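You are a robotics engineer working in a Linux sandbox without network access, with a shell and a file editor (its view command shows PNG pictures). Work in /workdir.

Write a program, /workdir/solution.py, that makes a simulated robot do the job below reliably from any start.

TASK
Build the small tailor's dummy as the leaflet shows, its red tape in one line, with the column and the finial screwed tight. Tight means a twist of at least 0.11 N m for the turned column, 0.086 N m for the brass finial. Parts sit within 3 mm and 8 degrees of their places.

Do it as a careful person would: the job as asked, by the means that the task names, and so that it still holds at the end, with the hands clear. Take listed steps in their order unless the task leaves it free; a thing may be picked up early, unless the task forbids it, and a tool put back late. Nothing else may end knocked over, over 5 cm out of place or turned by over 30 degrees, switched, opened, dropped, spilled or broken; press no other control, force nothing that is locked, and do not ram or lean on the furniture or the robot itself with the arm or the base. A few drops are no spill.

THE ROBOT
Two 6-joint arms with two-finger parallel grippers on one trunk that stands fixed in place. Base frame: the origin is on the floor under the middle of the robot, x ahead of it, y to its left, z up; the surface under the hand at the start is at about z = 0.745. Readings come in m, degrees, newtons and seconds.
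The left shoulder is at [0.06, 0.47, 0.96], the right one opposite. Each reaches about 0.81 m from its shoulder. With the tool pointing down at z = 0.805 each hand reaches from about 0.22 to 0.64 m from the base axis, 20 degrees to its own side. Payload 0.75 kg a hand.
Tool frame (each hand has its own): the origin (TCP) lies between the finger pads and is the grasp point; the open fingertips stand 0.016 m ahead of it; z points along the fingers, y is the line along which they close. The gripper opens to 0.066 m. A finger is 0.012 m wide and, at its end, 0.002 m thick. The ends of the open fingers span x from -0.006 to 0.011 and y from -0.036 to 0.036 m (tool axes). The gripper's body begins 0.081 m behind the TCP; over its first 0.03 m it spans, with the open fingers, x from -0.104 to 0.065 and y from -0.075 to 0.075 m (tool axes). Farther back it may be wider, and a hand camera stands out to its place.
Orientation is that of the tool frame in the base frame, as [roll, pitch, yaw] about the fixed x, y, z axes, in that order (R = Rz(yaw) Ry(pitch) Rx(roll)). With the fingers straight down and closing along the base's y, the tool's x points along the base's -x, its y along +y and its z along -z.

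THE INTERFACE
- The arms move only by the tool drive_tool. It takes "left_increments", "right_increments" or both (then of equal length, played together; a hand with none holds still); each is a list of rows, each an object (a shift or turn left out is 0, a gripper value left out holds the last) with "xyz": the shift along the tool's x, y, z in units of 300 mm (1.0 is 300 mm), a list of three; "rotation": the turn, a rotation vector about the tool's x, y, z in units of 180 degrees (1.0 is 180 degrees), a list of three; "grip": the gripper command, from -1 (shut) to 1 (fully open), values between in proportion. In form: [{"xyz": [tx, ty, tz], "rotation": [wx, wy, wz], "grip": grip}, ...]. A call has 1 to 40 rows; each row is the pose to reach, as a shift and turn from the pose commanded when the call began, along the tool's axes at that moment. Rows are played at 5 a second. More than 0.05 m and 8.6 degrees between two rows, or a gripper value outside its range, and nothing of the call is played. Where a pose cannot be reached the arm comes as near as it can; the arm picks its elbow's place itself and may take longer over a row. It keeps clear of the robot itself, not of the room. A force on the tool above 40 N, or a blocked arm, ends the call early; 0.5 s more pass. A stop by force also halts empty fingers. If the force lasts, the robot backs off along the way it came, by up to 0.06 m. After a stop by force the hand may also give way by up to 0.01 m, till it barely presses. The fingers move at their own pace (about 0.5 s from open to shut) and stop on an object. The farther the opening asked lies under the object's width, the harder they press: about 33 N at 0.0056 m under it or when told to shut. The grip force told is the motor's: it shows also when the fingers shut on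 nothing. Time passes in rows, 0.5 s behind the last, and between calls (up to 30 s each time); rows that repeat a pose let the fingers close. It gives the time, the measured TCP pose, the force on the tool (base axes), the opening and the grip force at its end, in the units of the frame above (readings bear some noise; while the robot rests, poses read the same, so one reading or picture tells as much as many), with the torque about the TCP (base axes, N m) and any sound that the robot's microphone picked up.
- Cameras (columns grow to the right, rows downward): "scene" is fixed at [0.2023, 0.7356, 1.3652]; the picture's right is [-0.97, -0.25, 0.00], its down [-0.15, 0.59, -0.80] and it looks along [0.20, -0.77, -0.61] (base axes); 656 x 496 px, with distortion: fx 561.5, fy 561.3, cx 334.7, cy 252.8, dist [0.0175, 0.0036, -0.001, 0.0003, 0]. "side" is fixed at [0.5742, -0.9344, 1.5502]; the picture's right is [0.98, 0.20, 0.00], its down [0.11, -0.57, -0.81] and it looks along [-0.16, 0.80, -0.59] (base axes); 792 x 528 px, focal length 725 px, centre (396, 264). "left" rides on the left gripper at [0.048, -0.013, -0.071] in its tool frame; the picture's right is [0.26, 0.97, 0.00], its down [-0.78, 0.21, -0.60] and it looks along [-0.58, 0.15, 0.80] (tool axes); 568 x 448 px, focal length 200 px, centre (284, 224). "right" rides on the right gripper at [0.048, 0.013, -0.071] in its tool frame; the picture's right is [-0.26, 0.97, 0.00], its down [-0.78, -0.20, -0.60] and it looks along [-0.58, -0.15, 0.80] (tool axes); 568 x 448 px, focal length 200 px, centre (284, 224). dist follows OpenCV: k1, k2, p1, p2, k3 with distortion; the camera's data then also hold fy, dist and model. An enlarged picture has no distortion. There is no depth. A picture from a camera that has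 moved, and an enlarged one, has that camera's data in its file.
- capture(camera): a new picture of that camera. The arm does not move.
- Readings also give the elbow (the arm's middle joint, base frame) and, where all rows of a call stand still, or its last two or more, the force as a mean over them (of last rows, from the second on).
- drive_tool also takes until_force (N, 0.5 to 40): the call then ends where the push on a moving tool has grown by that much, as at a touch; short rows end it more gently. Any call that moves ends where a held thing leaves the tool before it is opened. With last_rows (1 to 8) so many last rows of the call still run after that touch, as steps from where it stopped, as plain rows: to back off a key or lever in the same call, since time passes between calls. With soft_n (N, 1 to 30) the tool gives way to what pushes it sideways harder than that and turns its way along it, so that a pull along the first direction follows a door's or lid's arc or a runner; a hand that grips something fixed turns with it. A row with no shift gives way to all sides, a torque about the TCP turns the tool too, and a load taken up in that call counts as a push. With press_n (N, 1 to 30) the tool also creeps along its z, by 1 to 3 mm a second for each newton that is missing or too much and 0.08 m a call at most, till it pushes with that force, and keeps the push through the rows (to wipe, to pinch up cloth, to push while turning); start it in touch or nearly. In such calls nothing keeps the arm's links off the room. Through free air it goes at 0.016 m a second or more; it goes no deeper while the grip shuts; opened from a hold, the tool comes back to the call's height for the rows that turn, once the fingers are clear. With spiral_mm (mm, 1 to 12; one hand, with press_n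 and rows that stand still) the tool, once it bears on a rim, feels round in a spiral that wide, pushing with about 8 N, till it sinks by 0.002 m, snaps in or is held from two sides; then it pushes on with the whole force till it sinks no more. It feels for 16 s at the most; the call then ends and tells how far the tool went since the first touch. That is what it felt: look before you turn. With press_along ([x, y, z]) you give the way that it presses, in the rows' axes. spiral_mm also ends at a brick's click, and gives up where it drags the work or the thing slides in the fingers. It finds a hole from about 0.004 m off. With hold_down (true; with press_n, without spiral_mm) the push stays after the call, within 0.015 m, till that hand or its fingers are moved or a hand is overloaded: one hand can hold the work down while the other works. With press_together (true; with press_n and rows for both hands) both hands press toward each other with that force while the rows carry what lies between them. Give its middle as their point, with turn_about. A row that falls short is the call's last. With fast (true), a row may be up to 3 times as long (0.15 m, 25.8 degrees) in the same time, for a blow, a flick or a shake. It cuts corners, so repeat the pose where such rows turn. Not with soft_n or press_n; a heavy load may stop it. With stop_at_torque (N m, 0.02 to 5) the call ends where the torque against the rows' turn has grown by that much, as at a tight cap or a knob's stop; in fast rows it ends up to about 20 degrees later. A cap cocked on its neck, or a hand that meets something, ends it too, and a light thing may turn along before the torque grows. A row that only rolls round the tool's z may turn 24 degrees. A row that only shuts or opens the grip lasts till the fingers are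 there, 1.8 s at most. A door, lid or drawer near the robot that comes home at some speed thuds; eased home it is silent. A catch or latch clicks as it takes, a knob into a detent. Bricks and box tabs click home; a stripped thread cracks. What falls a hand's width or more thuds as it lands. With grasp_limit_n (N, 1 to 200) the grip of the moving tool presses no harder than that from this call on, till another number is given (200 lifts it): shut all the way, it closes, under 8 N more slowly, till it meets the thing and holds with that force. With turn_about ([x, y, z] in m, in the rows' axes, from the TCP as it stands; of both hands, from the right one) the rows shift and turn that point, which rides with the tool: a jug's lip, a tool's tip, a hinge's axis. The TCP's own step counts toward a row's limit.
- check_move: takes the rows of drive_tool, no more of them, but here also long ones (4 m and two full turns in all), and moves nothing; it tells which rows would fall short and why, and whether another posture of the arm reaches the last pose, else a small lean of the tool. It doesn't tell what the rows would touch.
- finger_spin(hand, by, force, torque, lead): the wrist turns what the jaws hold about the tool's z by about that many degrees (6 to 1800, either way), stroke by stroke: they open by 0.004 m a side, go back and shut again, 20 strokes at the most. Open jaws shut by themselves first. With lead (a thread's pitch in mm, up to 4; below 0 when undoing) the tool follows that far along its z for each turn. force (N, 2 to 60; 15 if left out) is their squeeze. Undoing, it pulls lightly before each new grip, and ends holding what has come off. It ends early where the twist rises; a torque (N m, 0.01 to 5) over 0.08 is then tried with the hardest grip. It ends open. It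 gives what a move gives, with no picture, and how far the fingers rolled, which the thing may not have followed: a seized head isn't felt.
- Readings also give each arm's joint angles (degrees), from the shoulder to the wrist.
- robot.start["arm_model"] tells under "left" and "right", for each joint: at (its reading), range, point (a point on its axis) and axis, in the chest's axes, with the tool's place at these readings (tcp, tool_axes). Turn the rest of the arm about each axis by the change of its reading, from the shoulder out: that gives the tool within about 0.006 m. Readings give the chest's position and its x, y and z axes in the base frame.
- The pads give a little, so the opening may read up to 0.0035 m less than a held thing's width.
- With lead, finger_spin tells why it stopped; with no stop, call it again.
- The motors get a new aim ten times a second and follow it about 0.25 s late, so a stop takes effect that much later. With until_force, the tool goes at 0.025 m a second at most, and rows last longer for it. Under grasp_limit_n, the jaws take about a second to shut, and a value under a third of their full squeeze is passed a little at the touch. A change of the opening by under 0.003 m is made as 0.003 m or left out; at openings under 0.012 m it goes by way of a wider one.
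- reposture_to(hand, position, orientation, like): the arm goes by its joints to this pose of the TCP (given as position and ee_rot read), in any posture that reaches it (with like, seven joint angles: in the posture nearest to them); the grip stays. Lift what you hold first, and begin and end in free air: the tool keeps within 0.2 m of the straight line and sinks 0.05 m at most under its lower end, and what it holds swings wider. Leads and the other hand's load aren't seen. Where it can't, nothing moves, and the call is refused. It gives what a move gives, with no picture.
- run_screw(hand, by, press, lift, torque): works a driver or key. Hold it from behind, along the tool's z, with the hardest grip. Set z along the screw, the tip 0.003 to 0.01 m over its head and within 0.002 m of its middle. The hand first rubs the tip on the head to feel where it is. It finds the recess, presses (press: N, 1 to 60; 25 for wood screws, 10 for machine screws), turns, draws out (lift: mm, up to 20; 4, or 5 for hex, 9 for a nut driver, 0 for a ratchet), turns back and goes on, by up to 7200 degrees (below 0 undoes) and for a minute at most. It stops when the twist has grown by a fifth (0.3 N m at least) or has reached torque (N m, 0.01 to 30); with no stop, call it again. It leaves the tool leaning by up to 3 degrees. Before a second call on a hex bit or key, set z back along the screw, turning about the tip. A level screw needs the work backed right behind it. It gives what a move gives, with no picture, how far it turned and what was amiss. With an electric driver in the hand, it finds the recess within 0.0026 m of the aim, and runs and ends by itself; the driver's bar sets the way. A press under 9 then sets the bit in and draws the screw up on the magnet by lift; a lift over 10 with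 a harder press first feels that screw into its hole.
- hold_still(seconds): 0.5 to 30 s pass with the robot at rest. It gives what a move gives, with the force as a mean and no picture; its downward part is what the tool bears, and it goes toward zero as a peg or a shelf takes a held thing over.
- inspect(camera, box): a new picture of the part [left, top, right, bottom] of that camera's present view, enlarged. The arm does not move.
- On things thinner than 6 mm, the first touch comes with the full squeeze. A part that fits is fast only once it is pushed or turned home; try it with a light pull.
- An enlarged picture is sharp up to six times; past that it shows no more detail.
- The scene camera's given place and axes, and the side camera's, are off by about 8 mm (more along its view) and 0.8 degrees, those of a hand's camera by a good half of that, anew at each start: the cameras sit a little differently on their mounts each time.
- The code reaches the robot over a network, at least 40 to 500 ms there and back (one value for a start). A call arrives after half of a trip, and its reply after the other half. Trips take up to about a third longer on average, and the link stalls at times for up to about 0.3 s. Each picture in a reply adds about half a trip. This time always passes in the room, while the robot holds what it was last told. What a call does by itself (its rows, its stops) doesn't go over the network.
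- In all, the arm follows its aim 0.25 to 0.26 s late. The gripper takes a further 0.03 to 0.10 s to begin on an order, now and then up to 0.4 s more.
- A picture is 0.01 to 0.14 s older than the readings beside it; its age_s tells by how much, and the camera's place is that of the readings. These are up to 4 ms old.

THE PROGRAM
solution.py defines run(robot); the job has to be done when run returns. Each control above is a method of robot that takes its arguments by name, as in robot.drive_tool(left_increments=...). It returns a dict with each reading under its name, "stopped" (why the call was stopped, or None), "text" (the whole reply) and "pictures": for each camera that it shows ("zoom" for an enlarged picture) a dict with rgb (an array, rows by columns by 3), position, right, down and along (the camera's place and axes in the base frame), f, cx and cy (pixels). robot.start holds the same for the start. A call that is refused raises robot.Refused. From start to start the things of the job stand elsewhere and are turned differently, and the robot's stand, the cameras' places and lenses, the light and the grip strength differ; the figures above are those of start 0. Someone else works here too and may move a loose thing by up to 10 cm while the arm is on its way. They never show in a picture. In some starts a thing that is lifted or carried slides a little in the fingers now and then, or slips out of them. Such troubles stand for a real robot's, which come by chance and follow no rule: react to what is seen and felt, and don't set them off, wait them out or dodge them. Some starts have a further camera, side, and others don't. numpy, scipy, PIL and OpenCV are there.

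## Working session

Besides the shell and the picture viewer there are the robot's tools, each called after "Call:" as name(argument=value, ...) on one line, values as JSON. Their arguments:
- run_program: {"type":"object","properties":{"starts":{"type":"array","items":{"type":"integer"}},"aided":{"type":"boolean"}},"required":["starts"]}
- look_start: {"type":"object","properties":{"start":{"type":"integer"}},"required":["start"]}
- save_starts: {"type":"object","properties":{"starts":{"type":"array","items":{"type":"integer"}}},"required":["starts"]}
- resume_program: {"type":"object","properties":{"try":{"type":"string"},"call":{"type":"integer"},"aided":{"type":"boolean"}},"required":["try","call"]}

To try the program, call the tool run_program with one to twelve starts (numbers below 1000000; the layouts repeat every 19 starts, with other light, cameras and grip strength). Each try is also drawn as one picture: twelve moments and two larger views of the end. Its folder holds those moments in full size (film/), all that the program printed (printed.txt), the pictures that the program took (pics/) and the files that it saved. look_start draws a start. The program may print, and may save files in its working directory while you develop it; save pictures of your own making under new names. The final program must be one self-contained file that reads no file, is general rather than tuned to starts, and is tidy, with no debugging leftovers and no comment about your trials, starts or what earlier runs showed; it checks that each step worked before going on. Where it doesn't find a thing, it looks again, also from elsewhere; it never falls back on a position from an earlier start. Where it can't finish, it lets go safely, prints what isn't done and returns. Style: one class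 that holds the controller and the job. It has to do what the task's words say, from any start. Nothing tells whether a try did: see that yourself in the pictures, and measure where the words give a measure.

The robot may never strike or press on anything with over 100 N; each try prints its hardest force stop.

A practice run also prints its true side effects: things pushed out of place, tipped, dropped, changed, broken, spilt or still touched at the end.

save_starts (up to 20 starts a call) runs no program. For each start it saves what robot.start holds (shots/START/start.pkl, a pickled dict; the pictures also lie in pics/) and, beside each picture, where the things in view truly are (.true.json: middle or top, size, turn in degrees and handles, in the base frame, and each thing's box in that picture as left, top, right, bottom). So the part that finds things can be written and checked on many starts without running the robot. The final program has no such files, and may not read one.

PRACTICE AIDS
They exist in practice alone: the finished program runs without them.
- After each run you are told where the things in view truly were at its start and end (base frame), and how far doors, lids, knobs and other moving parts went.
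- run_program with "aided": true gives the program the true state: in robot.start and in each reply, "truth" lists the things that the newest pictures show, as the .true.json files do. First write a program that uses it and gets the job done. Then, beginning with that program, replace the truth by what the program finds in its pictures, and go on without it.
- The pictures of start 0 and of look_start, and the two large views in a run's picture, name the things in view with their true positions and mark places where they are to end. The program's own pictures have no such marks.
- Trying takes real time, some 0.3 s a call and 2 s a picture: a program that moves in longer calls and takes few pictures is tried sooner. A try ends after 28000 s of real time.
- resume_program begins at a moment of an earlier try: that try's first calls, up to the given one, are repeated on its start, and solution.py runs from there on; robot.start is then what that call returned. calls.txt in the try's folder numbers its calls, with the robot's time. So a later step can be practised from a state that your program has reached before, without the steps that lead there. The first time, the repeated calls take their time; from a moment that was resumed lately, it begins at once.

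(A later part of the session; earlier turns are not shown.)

```bash
cd /workdir; cat src/c_filter.py src/d_motion.py
```

```text
# -------------------------------------------------------------------- the robot

BACK_OFF, LIFT = 0.055, 0.03
# How far a part that cannot be grasped is pushed, and how far apart the fingers are for that.
NUDGE, NUDGE_GAP = 0.06, 0.012
TILTS = (0, 15, -15, 30, -30, 42, -42, 54, -54)
FLEX = spread(0.5, 0.1)
TABLE = np.mgrid[0.16:0.8:0.005, -0.53:0.86:0.005, 0:1].reshape(3, -1).T
# Where the hands' cameras are pointed in turn to see the whole table.
SURVEY = [('left', 0.42, 0.18), ('left', 0.55, 0.42), ('left', 0.3, 0.55),
          ('right', 0.36, 0.08), ('right', 0.55, -0.05), ('right', 0.36, -0.3)]
# Where else they are pointed when a part is missing.
OUTSKIRTS = [('left', 0.6, 0.1), ('left', 0.24, 0.2), ('left', 0.3, 0.75), ('left', 0.62, 0.68),
             ('right', 0.6, -0.35), ('right', 0.24, -0.12)]
# How far tightening the finial turns the neck on its tenon.
NECK_PLAY = 3.5 * DEG
# How far the wrist rolls to either side in screwing.
STROKE = 145 * DEG
BUILDER, HELPER = 'left', 'right'


class Trouble(Exception):
    """A step did not work."""


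class DummyBuilder:
    """Knows where everything is, moves the arms and does the job."""

    def __init__(self, robot):
        self.robot, self.reply = robot, robot.start
        pictures = robot.start['pictures']
        self.fixed_cameras = [camera for camera in ('scene', 'side') if camera in pictures]
        self.lens = {camera: picture_lens(p) for camera, p in pictures.items()}
        self.size = {camera: np.array(p['rgb'].shape[1::-1]) for camera, p in pictures.items()}
        self.gains = {camera: white_balance(p) for camera, p in pictures.items()}
        self.cloud = {name: skin(name, 5 * MM)[0] for name in SHAPES}
        self.leaflet = np.mgrid[0.55:0.56, -0.2:0.56:0.01, TABLE_Z:1.02:0.01].reshape(3, -1).T
        self.tape, self.built, self.site, self.taken_from = {}, [], None, None
        self.surveyed, self.last_seen, self.setbacks = False, {}, 0
        self.random = np.random.default_rng(0)

        # Every frame hangs on a parent and has six error states; an arm has nine more.
        frames = [*SIDE, *(camera + ' camera' for camera in pictures), *SHAPES]
        self.slot = {name: np.arange(6 * i, 6 * i + 6) for i, name in enumerate(frames)}
        for i, hand in enumerate(SIDE):
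            self.slot[hand + ' arm'] = 6 * len(frames) + np.arange(9 * i, 9 * i + 9)
        self.state = np.zeros(6 * len(frames) + 18)
        self.covariance = np.zeros((len(self.state),) * 2)
        self.parent, self.offset = {}, {}
        self.joints, self.command, self.extra_lag = {}, {}, {}
        for hand in SIDE:
            self.attach(hand, None, self.tool_reading(hand), FLEX)
            self.loosen(hand + ' arm', np.append(np.array([1.2, 0.6, 0.6, 2.5, 2.5, 2.5]) * DEG,
                                                 [4.5 * MM] * 3))
            self.attach(hand + ' camera', hand,
                        inverse(self.offset[hand]) @ picture_pose(pictures[hand]),
                        spread((4, 4, 7), 0.45))
            self.joints[hand] = solve_arm(hand, self.offset[hand])
            self.command[hand] = None
            self.extra_lag[hand] = np.zeros((2, 6))
        for camera in self.fixed_cameras:
            self.attach(camera + ' camera', None, picture_pose(pictures[camera]),
                        spread((7, 7, 12), 0.7))

    # ---- the filter

    def attach(self, name, parent, offset, deviations):
        """Starts a frame's estimate afresh, at an offset from its parent."""
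        slot = self.slot[name]
        self.parent[name], self.offset[name] = parent, offset
        self.state[slot] = self.covariance[slot] = self.covariance[:, slot] = 0
        self.loosen(name, deviations)

    def hand_over(self, name, parent, deviations):
        self.attach(name, parent, inverse(self.pose(parent)) @ self.pose(name), deviations)

    def loosen(self, name, deviations):
        self.covariance[self.slot[name], self.slot[name]] += deviations ** 2

    def redefine(self, name, change):
        """Moves a frame within its body and keeps what is known about it."""
        slot, axes = self.slot[name], np.kron(np.eye(2), change[:3, :3].T)
        self.offset[name] = self.offset[name] @ from_vector(self.state[slot]) @ change
        self.state[slot] = 0
        self.covariance[slot] = axes @ self.covariance[slot]
        self.covariance[:, slot] = self.covariance[:, slot] @ axes.T

    def forget(self, name):
        """Gives up a part's place, and those of the parts that were built on it."""
        lost = self.built[self.built.index(name):] if name in self.built else []
        self.built = [part for part in self.built if part not in lost]
        self.last_seen[name] = self.pose(name)[:2, 3]
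        for part in [part for part in self.parts() if {name, *lost} & set(self.chain(part))]:
            del self.parent[part]

    def chain(self, name):
        return [] if name is None else [name, *self.chain(self.parent[name])]

    def parts(self):
        return [name for name in SHAPES if name in self.parent]

    def pose(self, name, state=None):
        """The best estimate of a frame in the base frame."""
        if name is None:
            return np.eye(4)
        state = self.state if state is None else state
        pose = self.offset[name] @ from_vector(state[self.slot[name]])
        if name not in SIDE:
            return self.pose(self.parent[name], state) @ pose
        errors, joints = state[self.slot[name + ' arm']], self.joints[name]
        return (shift(*errors[6:]) @ forward(name, joints + errors[:6])
                @ inverse(forward(name, joints)) @ pose)

    def relative(self, observer, name, state=None):
        """A frame's pose from another frame, and how it changes with the states."""
        state = self.state if state is None else state
        frames = set(self.chain(observer)) ^ set(self.chain(name))
        frames |= {hand + ' arm' for hand in frames & set(SIDE)}
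        pose = inverse(self.pose(observer, state)) @ self.pose(name, state)
        jacobian = np.zeros((6, len(state)))
        for index in itertools.chain(*(self.slot[key] for key in frames)):
            nudged = state.copy()
            nudged[index] += 1e-4
            change = inverse(self.pose(observer, nudged) @ pose) @ self.pose(name, nudged)
            jacobian[:, index] = np.append(change[:3, 3], change[[2, 0, 1], [1, 2, 0]]) * 1e4
        return pose, jacobian

    def doubt(self, observer, name):
        """The standard deviations of a frame's pose as seen from another."""
        jacobian = self.relative(observer, name)[1]
        return np.sqrt(np.diag(jacobian @ self.covariance @ jacobian.T))

    def fuse(self, observer, name, fit, floor):
        """Takes in a fitted outline, trusting it no further than the floor's covariance."""
        limit = np.linalg.inv(floor)
        damping = limit @ np.linalg.inv(fit.curvature + limit)
        curvature, slope = damping @ fit.curvature, damping @ fit.slope
        change = np.zeros_like(self.state)
        for _ in range(2):
            pose, jacobian = self.relative(observer, name, self.state + change)
            cross = self.covariance @ jacobian.T
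            gain = cross @ np.linalg.inv(np.eye(6) + curvature @ jacobian @ cross)
            change = -gain @ (curvature @ (between(fit.pose, pose) - jacobian @ change) + slope)
        self.state += change
        self.covariance -= gain @ curvature @ cross.T
        self.covariance = (self.covariance + self.covariance.T) / 2

    def tool_reading(self, hand):
        turn = Rotation.from_euler('xyz', self.reply[hand + '_ee_rot'], degrees=True)
        return frame(turn.as_matrix(), self.reply[hand + '_position'])

    def tool_moved(self, hand, reading):
        """Takes a new reading of a tool; what was known of the arm's flex fades with the way."""
        way, slot = between(self.offset[hand], reading), self.slot[hand]
        kept = math.exp(-np.linalg.norm(way[:3]) / 0.25 - np.linalg.norm(way[3:]) / 0.8)
        self.state[slot] *= kept
        self.covariance[slot] *= kept
        self.covariance[:, slot] *= kept
        self.loosen(hand, FLEX * math.sqrt(1 - kept ** 2))
        self.offset[hand], self.joints[hand] = reading, solve_arm(hand, reading)

    def call(self, control, **arguments):
        """Uses a control that moves or waits, and takes in its readings."""
        try:
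            self.reply = getattr(self.robot, control)(**arguments)
        except self.robot.Refused as refusal:
            raise Trouble(f'{control} was refused: {refusal}') from refusal
        for hand in SIDE:
            self.tool_moved(hand, self.tool_reading(hand))
        return self.reply

    def gap(self, hand):
        return self.reply[hand + '_finger_gap']

    # ---- looking

    def view(self, camera, box=None):
        """A new picture, whole or of a box, with its colours evened out."""
        box = (0, 0, *self.size[camera]) if box is None else box
        picture = self.robot.inspect(camera=camera, box=[int(v) for v in box])['pictures']['zoom']
        if camera in SIDE:
            self.tool_moved(camera, picture_pose(picture) @ inverse(self.offset[camera + ' camera']))
        image = cv2.GaussianBlur(picture['rgb'].astype(np.float32), (0, 0), 0.7) * self.gains[camera]
        return SimpleNamespace(camera=camera, eye=camera + ' camera', image=image,
                               lens=picture_lens(picture), odds=None)

    def close_up(self, camera, points, margin):
        """An enlarged picture of points with a margin round them, or None if out of sight."""
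        local, size = apply(inverse(self.pose(camera + ' camera')), points), self.size[camera]
        pixels = project(self.lens[camera], local)
        seen = (local[:, 2] > 0.02) & np.all((pixels > 0) & (pixels < size), 1)
        if seen.mean() < 0.4:
            return None
        low, high = pixels[seen].min(0), pixels[seen].max(0)
        scale = self.lens[camera][0] / local[seen, 2].mean()
        room = (high - low) * 1.5 + 2 * margin * scale
        span = size * min(max(*room / size, 1 / 6, scale * MM / 6), 1)
        corner = np.clip((low + high - span) / 2, 0, size - span)
        return self.view(camera, (*corner, *(corner + span)))

    def hider(self, eye, name=None):
        """A function that tells which points, in a camera's frame, the robot or other parts hide."""
        camera = self.pose(eye)
        others = {other: inverse(self.pose(other)) @ camera for other in self.parts() if other != name}
        arms = [self.true_arm(hand, self.joints[hand], self.gap(hand)) for hand in SIDE]

        def hidden(points):
            mask = behind_deck(apply(camera, points), camera[:3, 3])
            for _, centres, radii in arms:
                mask |= behind_balls(apply(camera, points), camera[:3, 3], centres, 0.8 * radii)
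            for other, pose in others.items():
                mask |= hidden_by(other, apply(pose, points), pose[:3, 3])
            return mask
        return hidden

    def in_sight(self, camera, name):
        """The share of a part that a camera should see."""
        eye = camera + ' camera'
        points = apply(inverse(self.pose(eye)) @ self.pose(name), self.cloud[name][::3])
        pixels = project(self.lens[camera], points)
        shown = np.all((pixels > 0) & (pixels < self.size[camera]), 1)
        return np.mean(shown & ~self.hider(eye, name)(points))

    def outline_function(self, view, name):
        """Gives for a pose in the camera's frame the edges that should be in sight."""
        if name in SIDE:
            return lambda pose: finger_outline(self.gap(name))
        hidden = self.hider(view.eye, name)
        alike = {other: inverse(self.pose(other)) @ self.pose(view.eye) for other in self.parts()
                 if other != name and SHAPES[name].taped and SHAPES[other].taped}

        def outline_at(pose):
            eye = inverse(pose)[:3, 3]
            outline = part_outline(name, eye, max(7 * np.linalg.norm(eye) / view.lens[0], MM))
            points = apply(pose, outline[:, :3])
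            unseen = hidden(points) | (outline[:, 9] == RED) & (not self.tape_known(name))
            for other, camera in alike.items():
                local = apply(camera, points)
                in_front = hidden_by(other, local, 2 * local - camera[:3, 3])
                unseen |= contains(other, local, -1.5 * MM) | in_front & (outline[:, 10] == UNLIKE)
            return outline[~unseen]
        return outline_at

    def fit(self, view, name, within=None):
        """Fits a part, or a hand's fingers, near where it is expected; None if it isn't there."""
        expected, jacobian = self.relative(view.eye, name)
        centre = np.zeros(3) if name in SIDE else middle(name)
        ray = apply(expected, centre)
        distance, along = np.linalg.norm(ray), unit(ray) @ expected[:3, :3]
        pivot = np.eye(6)
        pivot[:3, 3:] = np.cross(centre, np.eye(3)).T
        floor = np.diag(spread(0.12 + 0.25 * distance / view.lens[0] / MM, 0.8) ** 2)
        floor[:3, :3] += np.outer(along, along) * (0.015 * distance) ** 2
        floor = pivot @ floor @ pivot.T
        covariance = jacobian @ self.covariance @ jacobian.T
        across = np.eye(3) - np.outer(along, along)
        sideways = math.sqrt(np.linalg.eigvalsh(across @ covariance[:3, :3] @ across)[-1])
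        reach = min((within or 3.5 * sideways) * view.lens[0] / ray[2] + 2, 150)
        depths = (0, -0.005, 0.005, -0.01, 0.01, -0.015, 0.015) if name in SIDE else (0,)
        outline_at = self.outline_function(view, name)
        fits = [fit_outline(view, outline_at, shift(z=depth) @ expected, covariance + floor, reach)
                for depth in depths]
        fit = max(filter(None, fits), key=lambda fit: fit.count, default=None)
        if fit is not None:
            miss = between(expected, fit.pose)
            fit.surprise, fit.floor = miss @ np.linalg.solve(covariance + floor, miss), floor
        return fit

    def measure(self, view, name, within=None, share=0.55):
        fit = self.fit(view, name, within)
        if fit is None or fit.count < 22 or fit.share < share or fit.surprise > 30:
            return False
        self.fuse(view.eye, name, fit, fit.floor)
        if name in self.tape:
            self.read_tape(view, name, fit.pose)
        return True

    def tape_known(self, name):
        if name not in self.tape:
            return True
        votes = self.tape[name]
        aside = abs(wrap(np.linspace(0, 2 * math.pi, len(votes), endpoint=False))) > 20 * DEG
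        return votes[0] > votes[aside].max() + 3

    def read_tape(self, view, name, pose):
        """Adds what a picture shows of a part's tape, and turns its frame to agree."""
        known, votes = self.tape_known(name), self.tape[name]
        turns = np.linspace(0, 2 * math.pi, len(votes), endpoint=False)
        votes += tape_votes(view, name, pose, turns, self.hider(view.eye, name))
        nearness = np.exp(-(wrap(turns - turns[:, None]) / 0.15) ** 2)
        best = np.argmax(nearness @ votes)
        if votes[best] < votes[0] + 0.5 or known and nearness[0, best] > 0.01:
            return
        centre = shift(y=SHAPES[name].rings[1:-1, 3].mean())
        self.redefine(name, centre @ frame(rot_z(turns[best])) @ inverse(centre))
        self.loosen(name, spread((0.5, 1, 0), (0, 0, 4)))
        self.tape[name] = np.roll(votes, -best)

    def look(self, name, cameras):
        """Measures a part with each of these cameras; gives those that saw it."""
        saw = []
        for camera in [camera for camera in cameras if self.in_sight(camera, name) > 0.15]:
            margin = 3 * self.doubt(camera + ' camera', name)[:3].max() + 3 * MM
            view = self.close_up(camera, apply(self.pose(name), self.cloud[name]), margin)
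            if view is not None and self.measure(view, name):
                saw.append(camera)
        return saw

    def gauge_camera(self, hand):
        """Looks at a hand's fingers as long as it is unclear where its camera sits."""
        if self.doubt(hand + ' camera', hand)[:3].max() > 0.9 * MM:
            size = self.size[hand]
            self.measure(self.view(hand, (*size / 4, *size * 3 / 4)), hand, share=0.75)

    # ---- moving

    def joints_for(self, hand, tool):
        """The joint readings at which the tool truly has this pose."""
        errors = self.state[self.slot[hand + ' arm']]
        flex = from_vector(self.state[self.slot[hand]])
        return solve_arm(hand, shift(*-errors[6:]) @ tool @ inverse(flex)) - errors[:6]

    def true_arm(self, hand, joints, gap):
        errors = self.state[self.slot[hand + ' arm']]
        tool, centres, radii = arm_spheres(hand, joints + errors[:6], gap)
        return shift(*errors[6:]) @ tool, centres + errors[6:], radii

    def lag(self, hand, joints, direction):
        back, forth = self.extra_lag[hand]
        return (joint_lag(hand, joints, direction)
                + (back * (1 - direction) + forth * (1 + direction)) / 2)

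    def reposture(self, hand, joints):
        """Goes to a posture close by, by the joints; that also makes the command known again."""
        joints = joints - self.lag(hand, joints, 0)
        command = forward(hand, joints)
        angles = Rotation.from_matrix(command[:3, :3]).as_euler('xyz', degrees=True)
        try:
            self.call('reposture_to', hand=hand, position=command[:3, 3].tolist(),
                      orientation=angles.tolist(), like=np.insert(joints / DEG, 2, 0).tolist())
            self.command[hand] = command
        except Trouble:
            if self.command[hand] is None:
                raise

    def play(self, hand, commands, **options):
        """Drives through commanded poses; gives the reason if that was stopped."""
        commands = list(commands)
        while commands:
            rows = []
            for command in commands[:40]:
                way = between(self.command[hand], command) / np.repeat([0.3, math.pi], 3)
                if np.linalg.norm(way[:3]) > 1 or np.linalg.norm(way[3:]) > 0.9:
                    break
                rows.append({'xyz': way[:3].tolist(), 'rotation': way[3:].tolist()})
            reply = self.call('drive_tool', **{hand + '_increments': rows}, **options)
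            stopped = reply['stopped'] or ('out of reach' in reply['text'] and 'out of reach')
            self.command[hand], commands = commands[len(rows) - 1], commands[len(rows):]
            if stopped:
                self.command[hand] = forward(hand, self.joints[hand] - self.lag(hand, self.joints[hand], 0))
                return stopped
        return None

    def follow(self, hand, path, speed, **options):
        """Moves along joint values, smoothly and with sag and friction allowed for."""
        start = self.joints[hand]
        path = np.array([start, *path])
        path = np.concatenate([np.linspace(a, b, 8, endpoint=False) for a, b in zip(path, path[1:])]
                              + [path[-1:]])
        tools = [forward(hand, joints) for joints in path]
        ways = np.array([between(a, b) for a, b in zip(tools, tools[1:])])
        times = np.cumsum([0, *np.maximum(np.linalg.norm(ways[:, :3], axis=1) / speed,
                                          np.linalg.norm(ways[:, 3:], axis=1) / min(5 * speed, 0.55))])
        count = math.ceil(times[-1] * 5) + 2
        pace = np.minimum(np.minimum(np.arange(count), np.arange(count)[::-1]) + 1, 3)
        moments = np.cumsum(pace) / pace.sum() * times[-1]
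        commands, anchor, direction = [], start.copy(), np.zeros(6)
        for joints in np.column_stack([np.interp(moments, times, column) for column in path.T]):
            moving = abs(joints - anchor) > 0.04 * DEG
            direction[moving], anchor[moving] = np.sign(joints - anchor)[moving], joints[moving]
            commands.append(forward(hand, joints - self.lag(hand, joints, direction)))
        stopped = self.play(hand, commands, **options)
        return stopped, direction

    def move_joints(self, hand, path, speed):
        """Follows a path through free air and learns from where the joints come to rest."""
        stopped, direction = self.follow(hand, path, speed)
        if stopped:
            raise Trouble(f'the {hand} arm was stopped: {stopped}')
        miss = np.clip(self.joints[hand] - path[-1], -DEG, DEG)
        for j in np.nonzero(direction)[0]:
            self.extra_lag[hand][int(direction[j] > 0), j] += 0.6 * miss[j]

    def straight_path(self, hand, tool):
        start = self.pose(hand)
        way = between(start, tool)
        count = math.ceil(np.linalg.norm(way[:3]) / 0.015 + np.linalg.norm(way[3:]) / 0.1 + 0.01)
        return [self.joints_for(hand, start @ from_vector(way * (i + 1) / count)) for i in range(count)]

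    def move(self, hand, tool, speed=0.06):
        self.move_joints(hand, self.straight_path(hand, tool), speed)

    def creep(self, hand, *tools, speed=0.012):
        """Moves through poses that something may keep the tool from reaching."""
        path = self.straight_path(hand, tools[0]) + [self.joints_for(hand, tool) for tool in tools[1:]]
        stopped, _ = self.follow(hand, path, speed)
        if stopped:
            raise Trouble(f'the {hand} arm was stopped: {stopped}')

    def settle(self, hand, tool, tolerance=0.7 * MM):
        """Brings the tool to a pose that is close by, as exactly as the joints allow."""
        for _ in range(6):
            if np.linalg.norm((self.pose(hand) - tool)[:3, 3] * [1, 1, 0.7]) < tolerance:
                return
            self.move(hand, tool, 0.03)

    def grip(self, hand, gap, force=200):
        rows = [{'grip': float(np.clip(2 * gap / FULL_GAP - 1, -1, 1))}] * 3
        self.call('drive_tool', **{hand + '_increments': rows}, grasp_limit_n=force)
```

```bash
cd /workdir; cat src/e_travel.py src/e_tsearch.py src/f_plan.py
```

```text
    # ---- keeping clear

    def carrier(self, name):
        """The hand that a part moves with, if any."""
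        root = self.chain(name)[-1]
        return root if root in SIDE else None

    def surroundings(self, hand, ignore=(), extra=()):
        """What a hand has to keep clear of, and the points of what it carries."""
        clouds, load = [self.leaflet, *extra], [np.zeros((0, 3))]
        for name in self.parts():
            points = apply(self.pose(name), self.cloud[name])
            if name in ignore:
                continue
            if self.carrier(name) == hand:
                load.append(apply(inverse(self.pose(hand)), points[::4]))
            else:
                clouds.append(points)
        other = OTHER[hand]
        return SimpleNamespace(tree=cKDTree(np.vstack(clouds)), load=np.vstack(load),
                               other=self.true_arm(other, self.joints[other], self.gap(other))[1:])

    def clearance(self, hand, joints, gap, around, other_arm=True):
        """The least distance of an arm and its load from the things around."""
        tool, centres, radii = self.true_arm(hand, joints, gap)
        body = radii > 0.02
        least = (centres[body, 2] - radii[body]).min() - TABLE_Z
        least = min(least, (robot_distance(hand, centres) - radii)[:-ARM_BALLS].min())
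        centres = np.vstack([centres, apply(tool, around.load)])
        radii = np.append(radii, np.zeros(len(around.load)))
        least = min(least, (around.tree.query(centres, distance_upper_bound=0.1)[0] - radii).min())
        if other_arm:
            apart = np.linalg.norm(centres[:, None] - around.other[0], axis=2)
            least = min(least, (apart - radii[:, None] - around.other[1]).min() - 0.015)
        return least

    def raised(self, hand, joints, height, radius):
        """The posture lifted to a height, and drawn in to a radius or as far as reach demands."""
        tool = forward(hand, joints)
        tool[2, 3] = max(tool[2, 3], height)
        outward = unit(np.append(tool[:2, 3] - SHOULDER[hand][:2], 0))
        tool[:3, 3] -= outward * max(outward @ (tool[:3, 3] - SHOULDER[hand]) - radius, 0)
        for _ in range(30):
            raised = solve_arm(hand, tool)
            if abs(raised - joints)[3] > math.pi / 2:
                raised[3:] = joints[3:]
            if in_range(raised):
                return raised
            tool[:3, 3] -= outward * 0.01
        return None

    def route(self, hand, goal):
        """A low but clear path to a posture, or None."""
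        around, gap, start = self.surroundings(hand), self.gap(hand), self.joints[hand]
        ends = [self.clearance(hand, joints, gap, around) for joints in (start, goal)]
        floor = min(forward(hand, joints)[2, 3] for joints in (start, goal)) - 5 * MM

        def clear(a, b):
            for joints in np.linspace(a, b, int(abs(b - a)[:5].max() / 0.04 + abs(b - a)[5] / 0.2) + 2):
                need = min(margin, *(end - 2 * MM + 0.03 * abs(joints - posture).max()
                                   for end, posture in zip(ends, (start, goal))))
                if self.clearance(hand, joints, gap, around) < need or forward(hand, joints)[2, 3] < floor:
                    return False
            return True

        heights = np.roll(np.arange(0.81, 1.21, 0.03), 0 if len(around.load) else -2)
        for margin, radius, height in itertools.product((0.02, 0.008), (1, 0.36, 0.26), heights):
            path = [self.raised(hand, joints, height, radius) for joints in (start, goal)] + [goal]
            if all(joints is not None for joints in path) and all(map(clear, [start, *path], path)):
                return path
        return None

    def travel(self, hand, goal):
        """Goes to a posture by a clear path."""
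        if not in_range(goal):
            raise Trouble(f'the {hand} arm cannot reach where it should')
        start = self.joints[hand].copy()
        if abs(start[4]) < WRIST_BEND / 2:
            start[3:] = goal[3], math.copysign(WRIST_BEND, goal[4]), start[5] + start[3] - goal[3]
        self.reposture(hand, start)
        path = self.route(hand, goal)
        if path is None:
            raise Trouble(f'no clear way for the {hand} arm')
        self.move_joints(hand, path, 0.14)

    def go(self, hand, tool):
        self.travel(hand, self.joints_for(hand, tool))

    def park(self, hand):
        goal = solve_arm(hand, frame(DOWN, SHOULDER[hand] + [0.27, 0.02 * SIDE[hand], 0.02]))
        if abs(goal - self.joints[hand]).max() > 0.1:
            self.travel(hand, goal)

    def watch(self, hand, points, distance=0.22, slope=36 * DEG, way=None):
        """Points a hand's camera at some points, if possible along a heading; tells if it could."""
        points, around = np.array(points), self.surroundings(hand)
        target = points.mean(0)
        turns = np.linspace(-1.6, 1.6, 9) if way is None else np.linspace(-0.8, 0.8, 5)
        way = heading(target - SHOULDER[hand]) if way is None else way
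        options = itertools.product(turns, (0, 0.25, 0.5), (0, 0.25, -0.2, -0.4), (0.15, 0.55, 0.9))
        for turn, farther, steeper, aside in sorted(options, key=lambda o: np.abs(o) @ [1, 1.5, 2, 0.6]):
            sight = rot_z(way + turn) @ rot_y(slope + steeper)
            eye = target - sight[:, 0] * distance * (1 + farther)
            axes = sight @ rot_y(-math.pi / 2) @ DOWN @ rot_x(0.14 * SIDE[hand]) @ rot_y(aside)
            tool = frame(axes, eye - axes @ self.offset[hand + ' camera'][:3, 3])
            joints = self.joints_for(hand, tool)
            if (in_range(joints) and apply(tool, [0, 0, -WRIST_TO_TCP])[0] > 0
                    and not behind_balls(points, eye, *around.other).any()
                    and self.clearance(hand, joints, FULL_GAP, around) > 0.03
                    and self.route(hand, joints) is not None):
                self.travel(hand, joints)
                self.grip(hand, FULL_GAP)
                return True
        return False

    # ---- finding the parts

    def missing(self):
        return [name for name in SHAPES if name not in self.parent]

    def loose_parts(self):
        return [name for name in self.parts() if name not in self.built and not self.carrier(name)]

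    def open_ground(self):
        """The places where a missing part may be; one that has fallen may lie on the foot."""
        places = TABLE.copy()
        for name in [name for name in self.parts() if self.parent[name] is None]:
            centre, radius = apply(self.pose(name), middle(name)), SHAPES[name].rings[:, 2].max()
            apart = np.linalg.norm(places[:, :2] - centre[:2], axis=1)
            if name == 'foot' and self.surveyed:
                places[:, 2] = np.interp(apart, [0.017, radius, radius + 0.01], [0.022, 0.01, 0])
                radius = 0.02
            places = places[apart > radius + 5 * MM]
        return places

    def find(self, view, name, angles):
        """Searches a whole picture for a part, on the ground or on the dummy."""
        candidates = sightings(view, self.pose(view.eye), name, angles,
                               self.open_ground(), self.hider(view.eye))
        if self.built and name == ORDER[len(self.built)]:
            candidates += [[self.seat(name) @ shift(z=height)] for height in (0, self.headroom(name))]
        for poses in candidates:
            points = np.vstack([apply(pose, self.cloud[name]) for pose in poses])
            close = self.close_up(view.camera, points, 8 * MM)
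            if close is not None and self.recognise(close, name, poses):
                self.look(name, [camera for camera in self.fixed_cameras if camera != view.camera])
                return

    def recognise(self, view, name, poses):
        """Takes a part into the filter if a close look shows it near one of some poses."""
        def match(pose):
            raised = pose[2, 3] > laid(name, pose[:3, :3])[2, 3] + 3 * MM
            self.attach(name, None, pose, spread(4, 8) if raised else on_table(pose, 25, 8))
            fit = self.fit(view, name, 6 * MM) if self.in_sight(view.camera, name) > 0.7 else None
            return 0 if fit is None else fit.count * fit.share

        oval = SHAPES[name].tenon is not None
        if SHAPES[name].taped:
            self.tape[name] = np.zeros(2 if oval else 72)
        if oval:
            poses = poses + [pose @ frame(rot_z(math.pi)) for pose in poses]
        if match(max(poses, key=match)) and self.measure(view, name, 6 * MM, share=0.65):
            return True
        del self.parent[name]
        return False

    def search(self, cameras):
        """Looks for the missing parts; at first the column lies and the others stand."""
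        for camera in cameras:
            view = self.view(camera) if self.missing() else None
            for name in sorted(self.missing(), key=extent, reverse=True):
                usual = FALLEN[name] if name == 'column' else [0]
                self.find(view, name, [0, *FALLEN[name]] if self.surveyed else usual)

    def survey(self):
        """Gauges the hands and their cameras, and finds the parts and the leaflet."""
        stands = np.array([frame(rot_z(turn), (x, y, TABLE_Z)) for x, y, turn in itertools.product(
            np.arange(0.5, 0.72, 0.005), np.arange(-0.1, 0.45, 0.01), np.arange(-0.3, 0.31, 0.04))])
        votes = np.zeros(len(stands))
        for hand in SIDE:
            self.reposture(hand, self.joints[hand])
            for gap in (0.02, FULL_GAP):
                self.grip(hand, gap)
                self.gauge_camera(hand)
        self.search(self.fixed_cameras)
        for hand, x, y in SURVEY:
            self.park(OTHER[hand])
            self.watch(hand, [(x, y, TABLE_Z)], 0.32, 60 * DEG)
            self.gauge_camera(hand)
            nearest = sorted(self.parts(), key=lambda name: math.dist(self.pose(name)[:2, 3], (x, y)))
            for name in nearest[:4]:
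                self.look(name, [hand])
            self.search([hand, *self.fixed_cameras])
            for camera in (hand, 'scene'):
                view = self.view(camera)
                votes += leaflet_votes(view, self.pose(view.eye), stands)
        self.leaflet, self.surveyed = apply(stands[np.argmax(votes)], BOARD), True

    def keep_track(self):
        """Checks that the loose parts are where they were, and finds those that are not."""
        view = self.view('scene')
        for name in self.loose_parts():
            if (self.in_sight('scene', name) > 0.9
                    and likeness(view, self.pose(view.eye), name, self.pose(name), np.zeros((1, 3))) < 0.2
                    and not self.look(name, self.fixed_cameras)):
                self.forget(name)
        self.search([*self.fixed_cameras, *SIDE])

    def hunt(self, name):
        """Looks for a missing part where it last was, on the dummy, and all over the table."""
        stops = []
        if name in self.last_seen:
            stops += [(hand, (*self.last_seen[name], TABLE_Z)) for hand in SIDE]
        if self.built and name == ORDER[len(self.built)]:
            stops += [(hand, apply(self.seat(name), middle(name))) for hand in SIDE]
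        stops += [(hand, (x, y, TABLE_Z)) for hand, x, y in SURVEY + OUTSKIRTS]
        for (distance, slope), (hand, point) in itertools.product([(0.3, 60), (0.24, 42)], stops):
            if name in self.parts():
                return
            self.park(OTHER[hand])
            way = heading(point - SHOULDER[hand]) + self.random.uniform(-0.8, 0.8)
            if self.watch(hand, [point], distance, slope * DEG, way):
                self.search([hand, *self.fixed_cameras])
        if name in self.missing():
            raise Trouble(f'the {name} is nowhere to be seen')

    def look_for_tape(self, name):
        """Looks at a part from more sides until it is clear where its tape is."""
        start = heading(self.pose(name)[:, 1])
        turns = (0, 2.1, -2.1, 1, -1, math.pi) if SHAPES[name].tenon is None else (0, math.pi)
        for turn, hand in itertools.product(turns, SIDE):
            if self.tape_known(name):
                return
            self.park(OTHER[hand])
            if self.watch(hand, [apply(self.pose(name), middle(name))], 0.2, way=start + turn):
                self.look(name, [hand, *self.fixed_cameras])

    # ---- planning

    def whim(self, count=None):
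        """Noise for the planner's ratings, so that what has gone wrong is tried another way."""
        return self.random.normal(0, 0.15 * min(self.setbacks, 4), count)

    def ease(self, hand, tool, gap, around):
        """How well a hand can go straight in to a pose: None if not at all, else up to 1."""
        postures = []
        for pose in (tool, tool @ shift(z=-BACK_OFF), shift(z=LIFT) @ tool):
            postures.append(self.joints_for(hand, pose))
            if not in_range(postures[-1]):
                return None
        postures = np.array(postures)
        room = min(self.clearance(hand, joints, gap, around, other_arm=False) for joints in postures)
        slack = np.minimum(postures - JOINT_RANGE[0], JOINT_RANGE[1] - postures).min()
        bend = abs(postures[:, 4]).min() - WRIST_BEND
        if room < 3 * MM or min(slack, bend) < 0.03 or np.ptp(postures, axis=0).max() > 0.6:
            return None
        return min(room / 0.02, slack / 0.25, bend / 0.2, 1) - 0.08 * abs(postures[0, [3, 5]]).sum()

    def good_grasps(self, name, around, hands=SIDE, tilts=TILTS):
        """The grasps of a part that these hands can make, the best first."""
        pose, good = self.pose(name), []
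        for hand in hands:
            for grasp in grasps(name, pose, tilts):
                ease = self.ease(hand, pose @ grasp.tool, grasp.opening, around)
                if ease is not None:
                    crosswise = grasp.width > (HOLDS[name][2] if upright(pose) else 20) * MM + MM
                    grasp.hand = hand
                    grasp.rating = ease - abs(grasp.tilt) / 50 - 0.3 * crosswise + self.whim()
                    good.append(grasp)
        return sorted(good, key=lambda grasp: -grasp.rating)

    def seat(self, name):
        """Where a part belongs; the dummy faces the robot, one shoulder toward the helping arm."""
        if name == 'foot':
            return frame(position=[*self.site, TABLE_Z])
        base, height = SEATS[name]
        below = self.pose(base) if base in self.built else self.seat(base)
        yaw = heading(below[:, 0] if SHAPES[base].taped else SHOULDER[HELPER] - below[:3, 3])
        return frame(rot_z(yaw), apply(below, [0, 0, height * MM]))

    def in_its_turn(self, name):
        """The surroundings as they will be when a part's turn has come."""
        before = ORDER[:ORDER.index(name)]
        dummy = [apply(self.seat(part), self.cloud[part]) for part in before]
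        return self.surroundings(BUILDER, ignore=[*before, name], extra=dummy)

    @staticmethod
    def set_downs(hand, tool, pose, place):
        """A held part's pose on the table, moved to a place and turned in ways that suit a hand."""
        pose = shift(z=place[2] - TABLE_Z) @ pose
        axes = (pose @ tool)[:3, :3]
        pointing = axes[:, 2] if axes[2, 2] > -0.98 else -axes[:, 0]
        outward = heading(place - SHOULDER[hand]) - heading(pointing if pose[2, 2] > 0.7 else -pose[:, 2])
        return [frame(rot_z(outward + turn), [*place[:2], 0]) @ pose
                for turn in (0, 0.45, -0.45, 0.9, -0.9, 1.5, -1.5, 2.2, -2.2)]

    def plan_fit(self, name):
        """A grasp with which a hand can take a part to its seat, and its turn there; or None."""
        if not upright(self.pose(name)) or not self.tape_known(name):
            return None
        around, seat, plans = self.in_its_turn(name), self.seat(name), []
        choice = ([BUILDER], [0]) if name in THREADS else (SIDE, TILTS[:-2])
        for grasp in self.good_grasps(name, around, *choice):
            if plans and grasp.rating < max(plan[0] for plan in plans) - 1:
                break
            turns = self.set_downs(grasp.hand, grasp.tool, shift(z=TABLE_Z), seat[:3, 3])
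            for pose in [seat] if SHAPES[name].taped else turns:
                ease = self.ease(grasp.hand, pose @ grasp.tool, grasp.opening, around)
                if ease is not None:
                    stroke = self.joints_for(grasp.hand, pose @ grasp.tool)[5] * (name in THREADS)
                    plans.append((grasp.rating + ease + 0.25 * stroke, grasp, inverse(seat) @ pose))
        return max(plans, key=lambda plan: plan[0])[1:] if plans else None

    def lane_distance(self, points, site):
        """How far points are from the foot on its way to a site."""
        start = self.pose('foot')[:2, 3]
        lane = np.linspace(start, site, 30)
        return cKDTree(lane).query(points[:, :2])[0] - SHAPES['foot'].radius

    def in_the_lane(self, site):
        return [name for name in self.loose_parts() if name != 'foot' and self.lane_distance(
            apply(self.pose(name), self.cloud[name][::3]), site).min() < 0.012]

    def free_spots(self, name, radius):
        """Places on the table with room for a part, the roomiest and handiest first."""
        spots = np.mgrid[0.26:0.53:0.02, -0.3:0.61:0.02, TABLE_Z:1].reshape(3, -1).T
        around = self.surroundings(BUILDER, ignore=[name]).tree.data
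        room = cKDTree(around[around[:, 2] < TABLE_Z + 0.11, :2]).query(spots[:, :2])[0]
        room = np.minimum(room, self.lane_distance(spots, self.site)) - radius
        reach = np.linalg.norm((spots - SHOULDER[BUILDER])[:, :2], axis=1)
        cost = (np.maximum(abs(reach - 0.41) - 0.09, 0) + 2 * np.maximum(0.04 - room, 0)
                + 0.15 * np.linalg.norm(spots - self.pose(name)[:3, 3], axis=1)
                + 0.03 * self.whim(len(spots)))
        chosen = []
        for i in np.argsort(cost):
            if room[i] > 0.016 and reach[i] > 0.27 and all(math.dist(spots[i], s) > 0.025 for s in chosen):
                chosen.append(spots[i])
        return chosen

    def is_easy(self, hand, pose, grasp, around):
        return (self.ease(hand, pose @ grasp.tool, grasp.opening, around) or 0) > 0.1

    def plan_relay(self, name):
        """A grasp and a place that make a part handy, or are a step toward that; or None."""
        def standing(tool):
            return laid(name, np.eye(3))

        def tipped(tool):
            return laid(name, swung(np.eye(3), tool, safe_lean(name)))

        def on_its_side(tool):
            if upside_down(pose):
                return laid(name, swung(pose[:3, :3], tool, 90 * DEG))
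            hinge = unit(np.cross(pose[:3, 2], [0, 0, 1])) * (lean(pose) - 90 * DEG)
            return laid(name, Rotation.from_rotvec(hinge).as_matrix() @ pose[:3, :3])

        def as_it_is(tool):
            return laid(name, pose[:3, :3])

        def handy(spot):
            return any(self.is_easy(BUILDER, shift(*spot), grasp, later)
                       for grasp in grasps(name, shift(*spot), [0]))

        def nearer(spot):
            builder = SHOULDER[BUILDER][:2]
            return math.dist(spot[:2], builder) < math.dist(pose[:2, 3], builder) - 0.05

        def can_be_stood_up(place):
            return any(self.is_easy(hand, place, grasp, around) for grasp in raisers for hand in SIDE)

        def any_will_do(_):
            return True

        pose, options = self.pose(name), {}
        around, later = self.surroundings(BUILDER, ignore=[name]), self.in_its_turn(name)
        for grasp in self.good_grasps(name, around):
            options.setdefault((grasp.hand, *np.round(grasp.tool[2, :3], 1)), grasp)
        raisers = [grasp for grasp in grasps(name, pose, TILTS)
                   if grasp.tool[2, 2] < -0.15 and clears_table(tipped(grasp.tool) @ grasp.tool)]
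        aims = [(standing, spot_test, any_will_do) for spot_test in (handy, nearer, any_will_do)]
        if lean(pose) > 112 * DEG:
            aims = [(on_its_side, any_will_do, any_will_do), (as_it_is, nearer, any_will_do)]
        elif not upright(pose):
            aims += [(tipped, any_will_do, any_will_do), (as_it_is, any_will_do, can_be_stood_up),
                     (as_it_is, nearer, any_will_do)]
        for attitude, spot_test, place_test in aims:
            holds = [grasp for grasp in options.values() if clears_table(attitude(grasp.tool) @ grasp.tool)]
            spots = self.free_spots(name, SHAPES[name].radius if attitude is standing else extent(name))
            for spot in filter(spot_test, spots if holds else []):
                for grasp in holds:
                    for place in self.set_downs(grasp.hand, grasp.tool, attitude(grasp.tool), spot):
                        if self.is_easy(grasp.hand, place, grasp, around) and place_test(place):
                            return grasp, place
        return None

    def plan_nudge(self, name):
        """A hand, its pose behind a part, and a way to push that toward open ground; or None."""
        centre = apply(self.pose(name), middle(name))
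        offsets = apply(self.pose(name), self.cloud[name]) - centre
        around, others = self.surroundings(BUILDER), self.surroundings(BUILDER, ignore=[name])
        goal = [*self.free_spots(name, 0.05), *self.free_spots(name, 0), (0.4, 0.2, 0)][0]
        for along in sorted(circle(16), key=lambda along: along @ unit(centre - goal) + self.whim())[:10]:
            ahead = centre + offsets + along * np.array([0.02, 0.04, NUDGE])[:, None, None]
            if others.tree.query(ahead)[0].min() < 3 * MM or ahead[..., 0].min() < DECK_EDGE[0]:
                continue
            for behind, tilt, yaw, hand in itertools.product((0.015, 0.035), TILTS, range(8), SIDE):
                tip = centre + along * ((offsets @ along).min() - behind)
                axes = rot_z(heading(along) + yaw * math.pi / 4) @ rot_y(tilt * DEG) @ DOWN
                tool = frame(axes, [*tip[:2], TABLE_Z + 0.006]) @ shift(z=-TIP)
                way = along * (behind + NUDGE)
                if self.ease(hand, tool, NUDGE_GAP, around) is not None and self.can_sweep(
                        hand, tool, way, NUDGE_GAP, others):
                    return hand, tool, way
        return None

    def can_sweep(self, hand, tool, way, gap, around):
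        """Whether a hand can carry a pose along a level way."""
        tools = [shift(*way * part) @ tool for part in np.linspace(0, 1, 5)]
        return (np.ptp([self.joints_for(hand, tool) for tool in tools], axis=0).max() < 1.2
                and all(self.ease(hand, tool, gap, around) is not None for tool in tools))

    @staticmethod
    def suits(site, margin):
        """Whether the builder reaches over a dummy at this site, and the helper up to it."""
        return (site[0] > 0.25 + margin and math.dist(site, SHOULDER[BUILDER][:2]) < 0.47 - margin
                and math.dist(site, SHOULDER[HELPER][:2]) < 0.765 - margin)

    def choose_site(self):
        here = self.pose('foot')[:2, 3]
        if self.suits(here, 0):
            return here
        sites = [site for site in np.mgrid[0.2:0.5:0.01, 0:0.3:0.01].reshape(2, -1).T if self.suits(site, 0.02)]
        return min(sites, key=lambda site: math.dist(site, here) + 0.15 * len(self.in_the_lane(site)))

    def plan_slide(self):
        """A grasp of the foot's stud and how far it can slide the foot toward its site; or None."""
        pose, around = self.pose('foot'), self.surroundings(BUILDER, ignore=['foot'])
        along = np.append(unit(self.site - pose[:2, 3]), 0)

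        def rating(grasp):
            """The jaws should close along the way, and the arm's soft first joint bear little."""
            lever = np.cross(pose[:3, 3] - SHOULDER[grasp.hand], along)[2]
            return grasp.rating + 0.6 * abs(along @ (pose @ grasp.tool)[:3, 1]) - 2.5 * abs(lever)

        choice = sorted(self.good_grasps('foot', around), key=rating, reverse=True)
        for share, grasp in itertools.product((1, 0.6, 0.3), choice):
            way = np.append(self.site - pose[:2, 3], 0) * share
            if self.can_sweep(grasp.hand, pose @ grasp.tool, way, grasp.opening, around):
                return grasp, way
        return None
```

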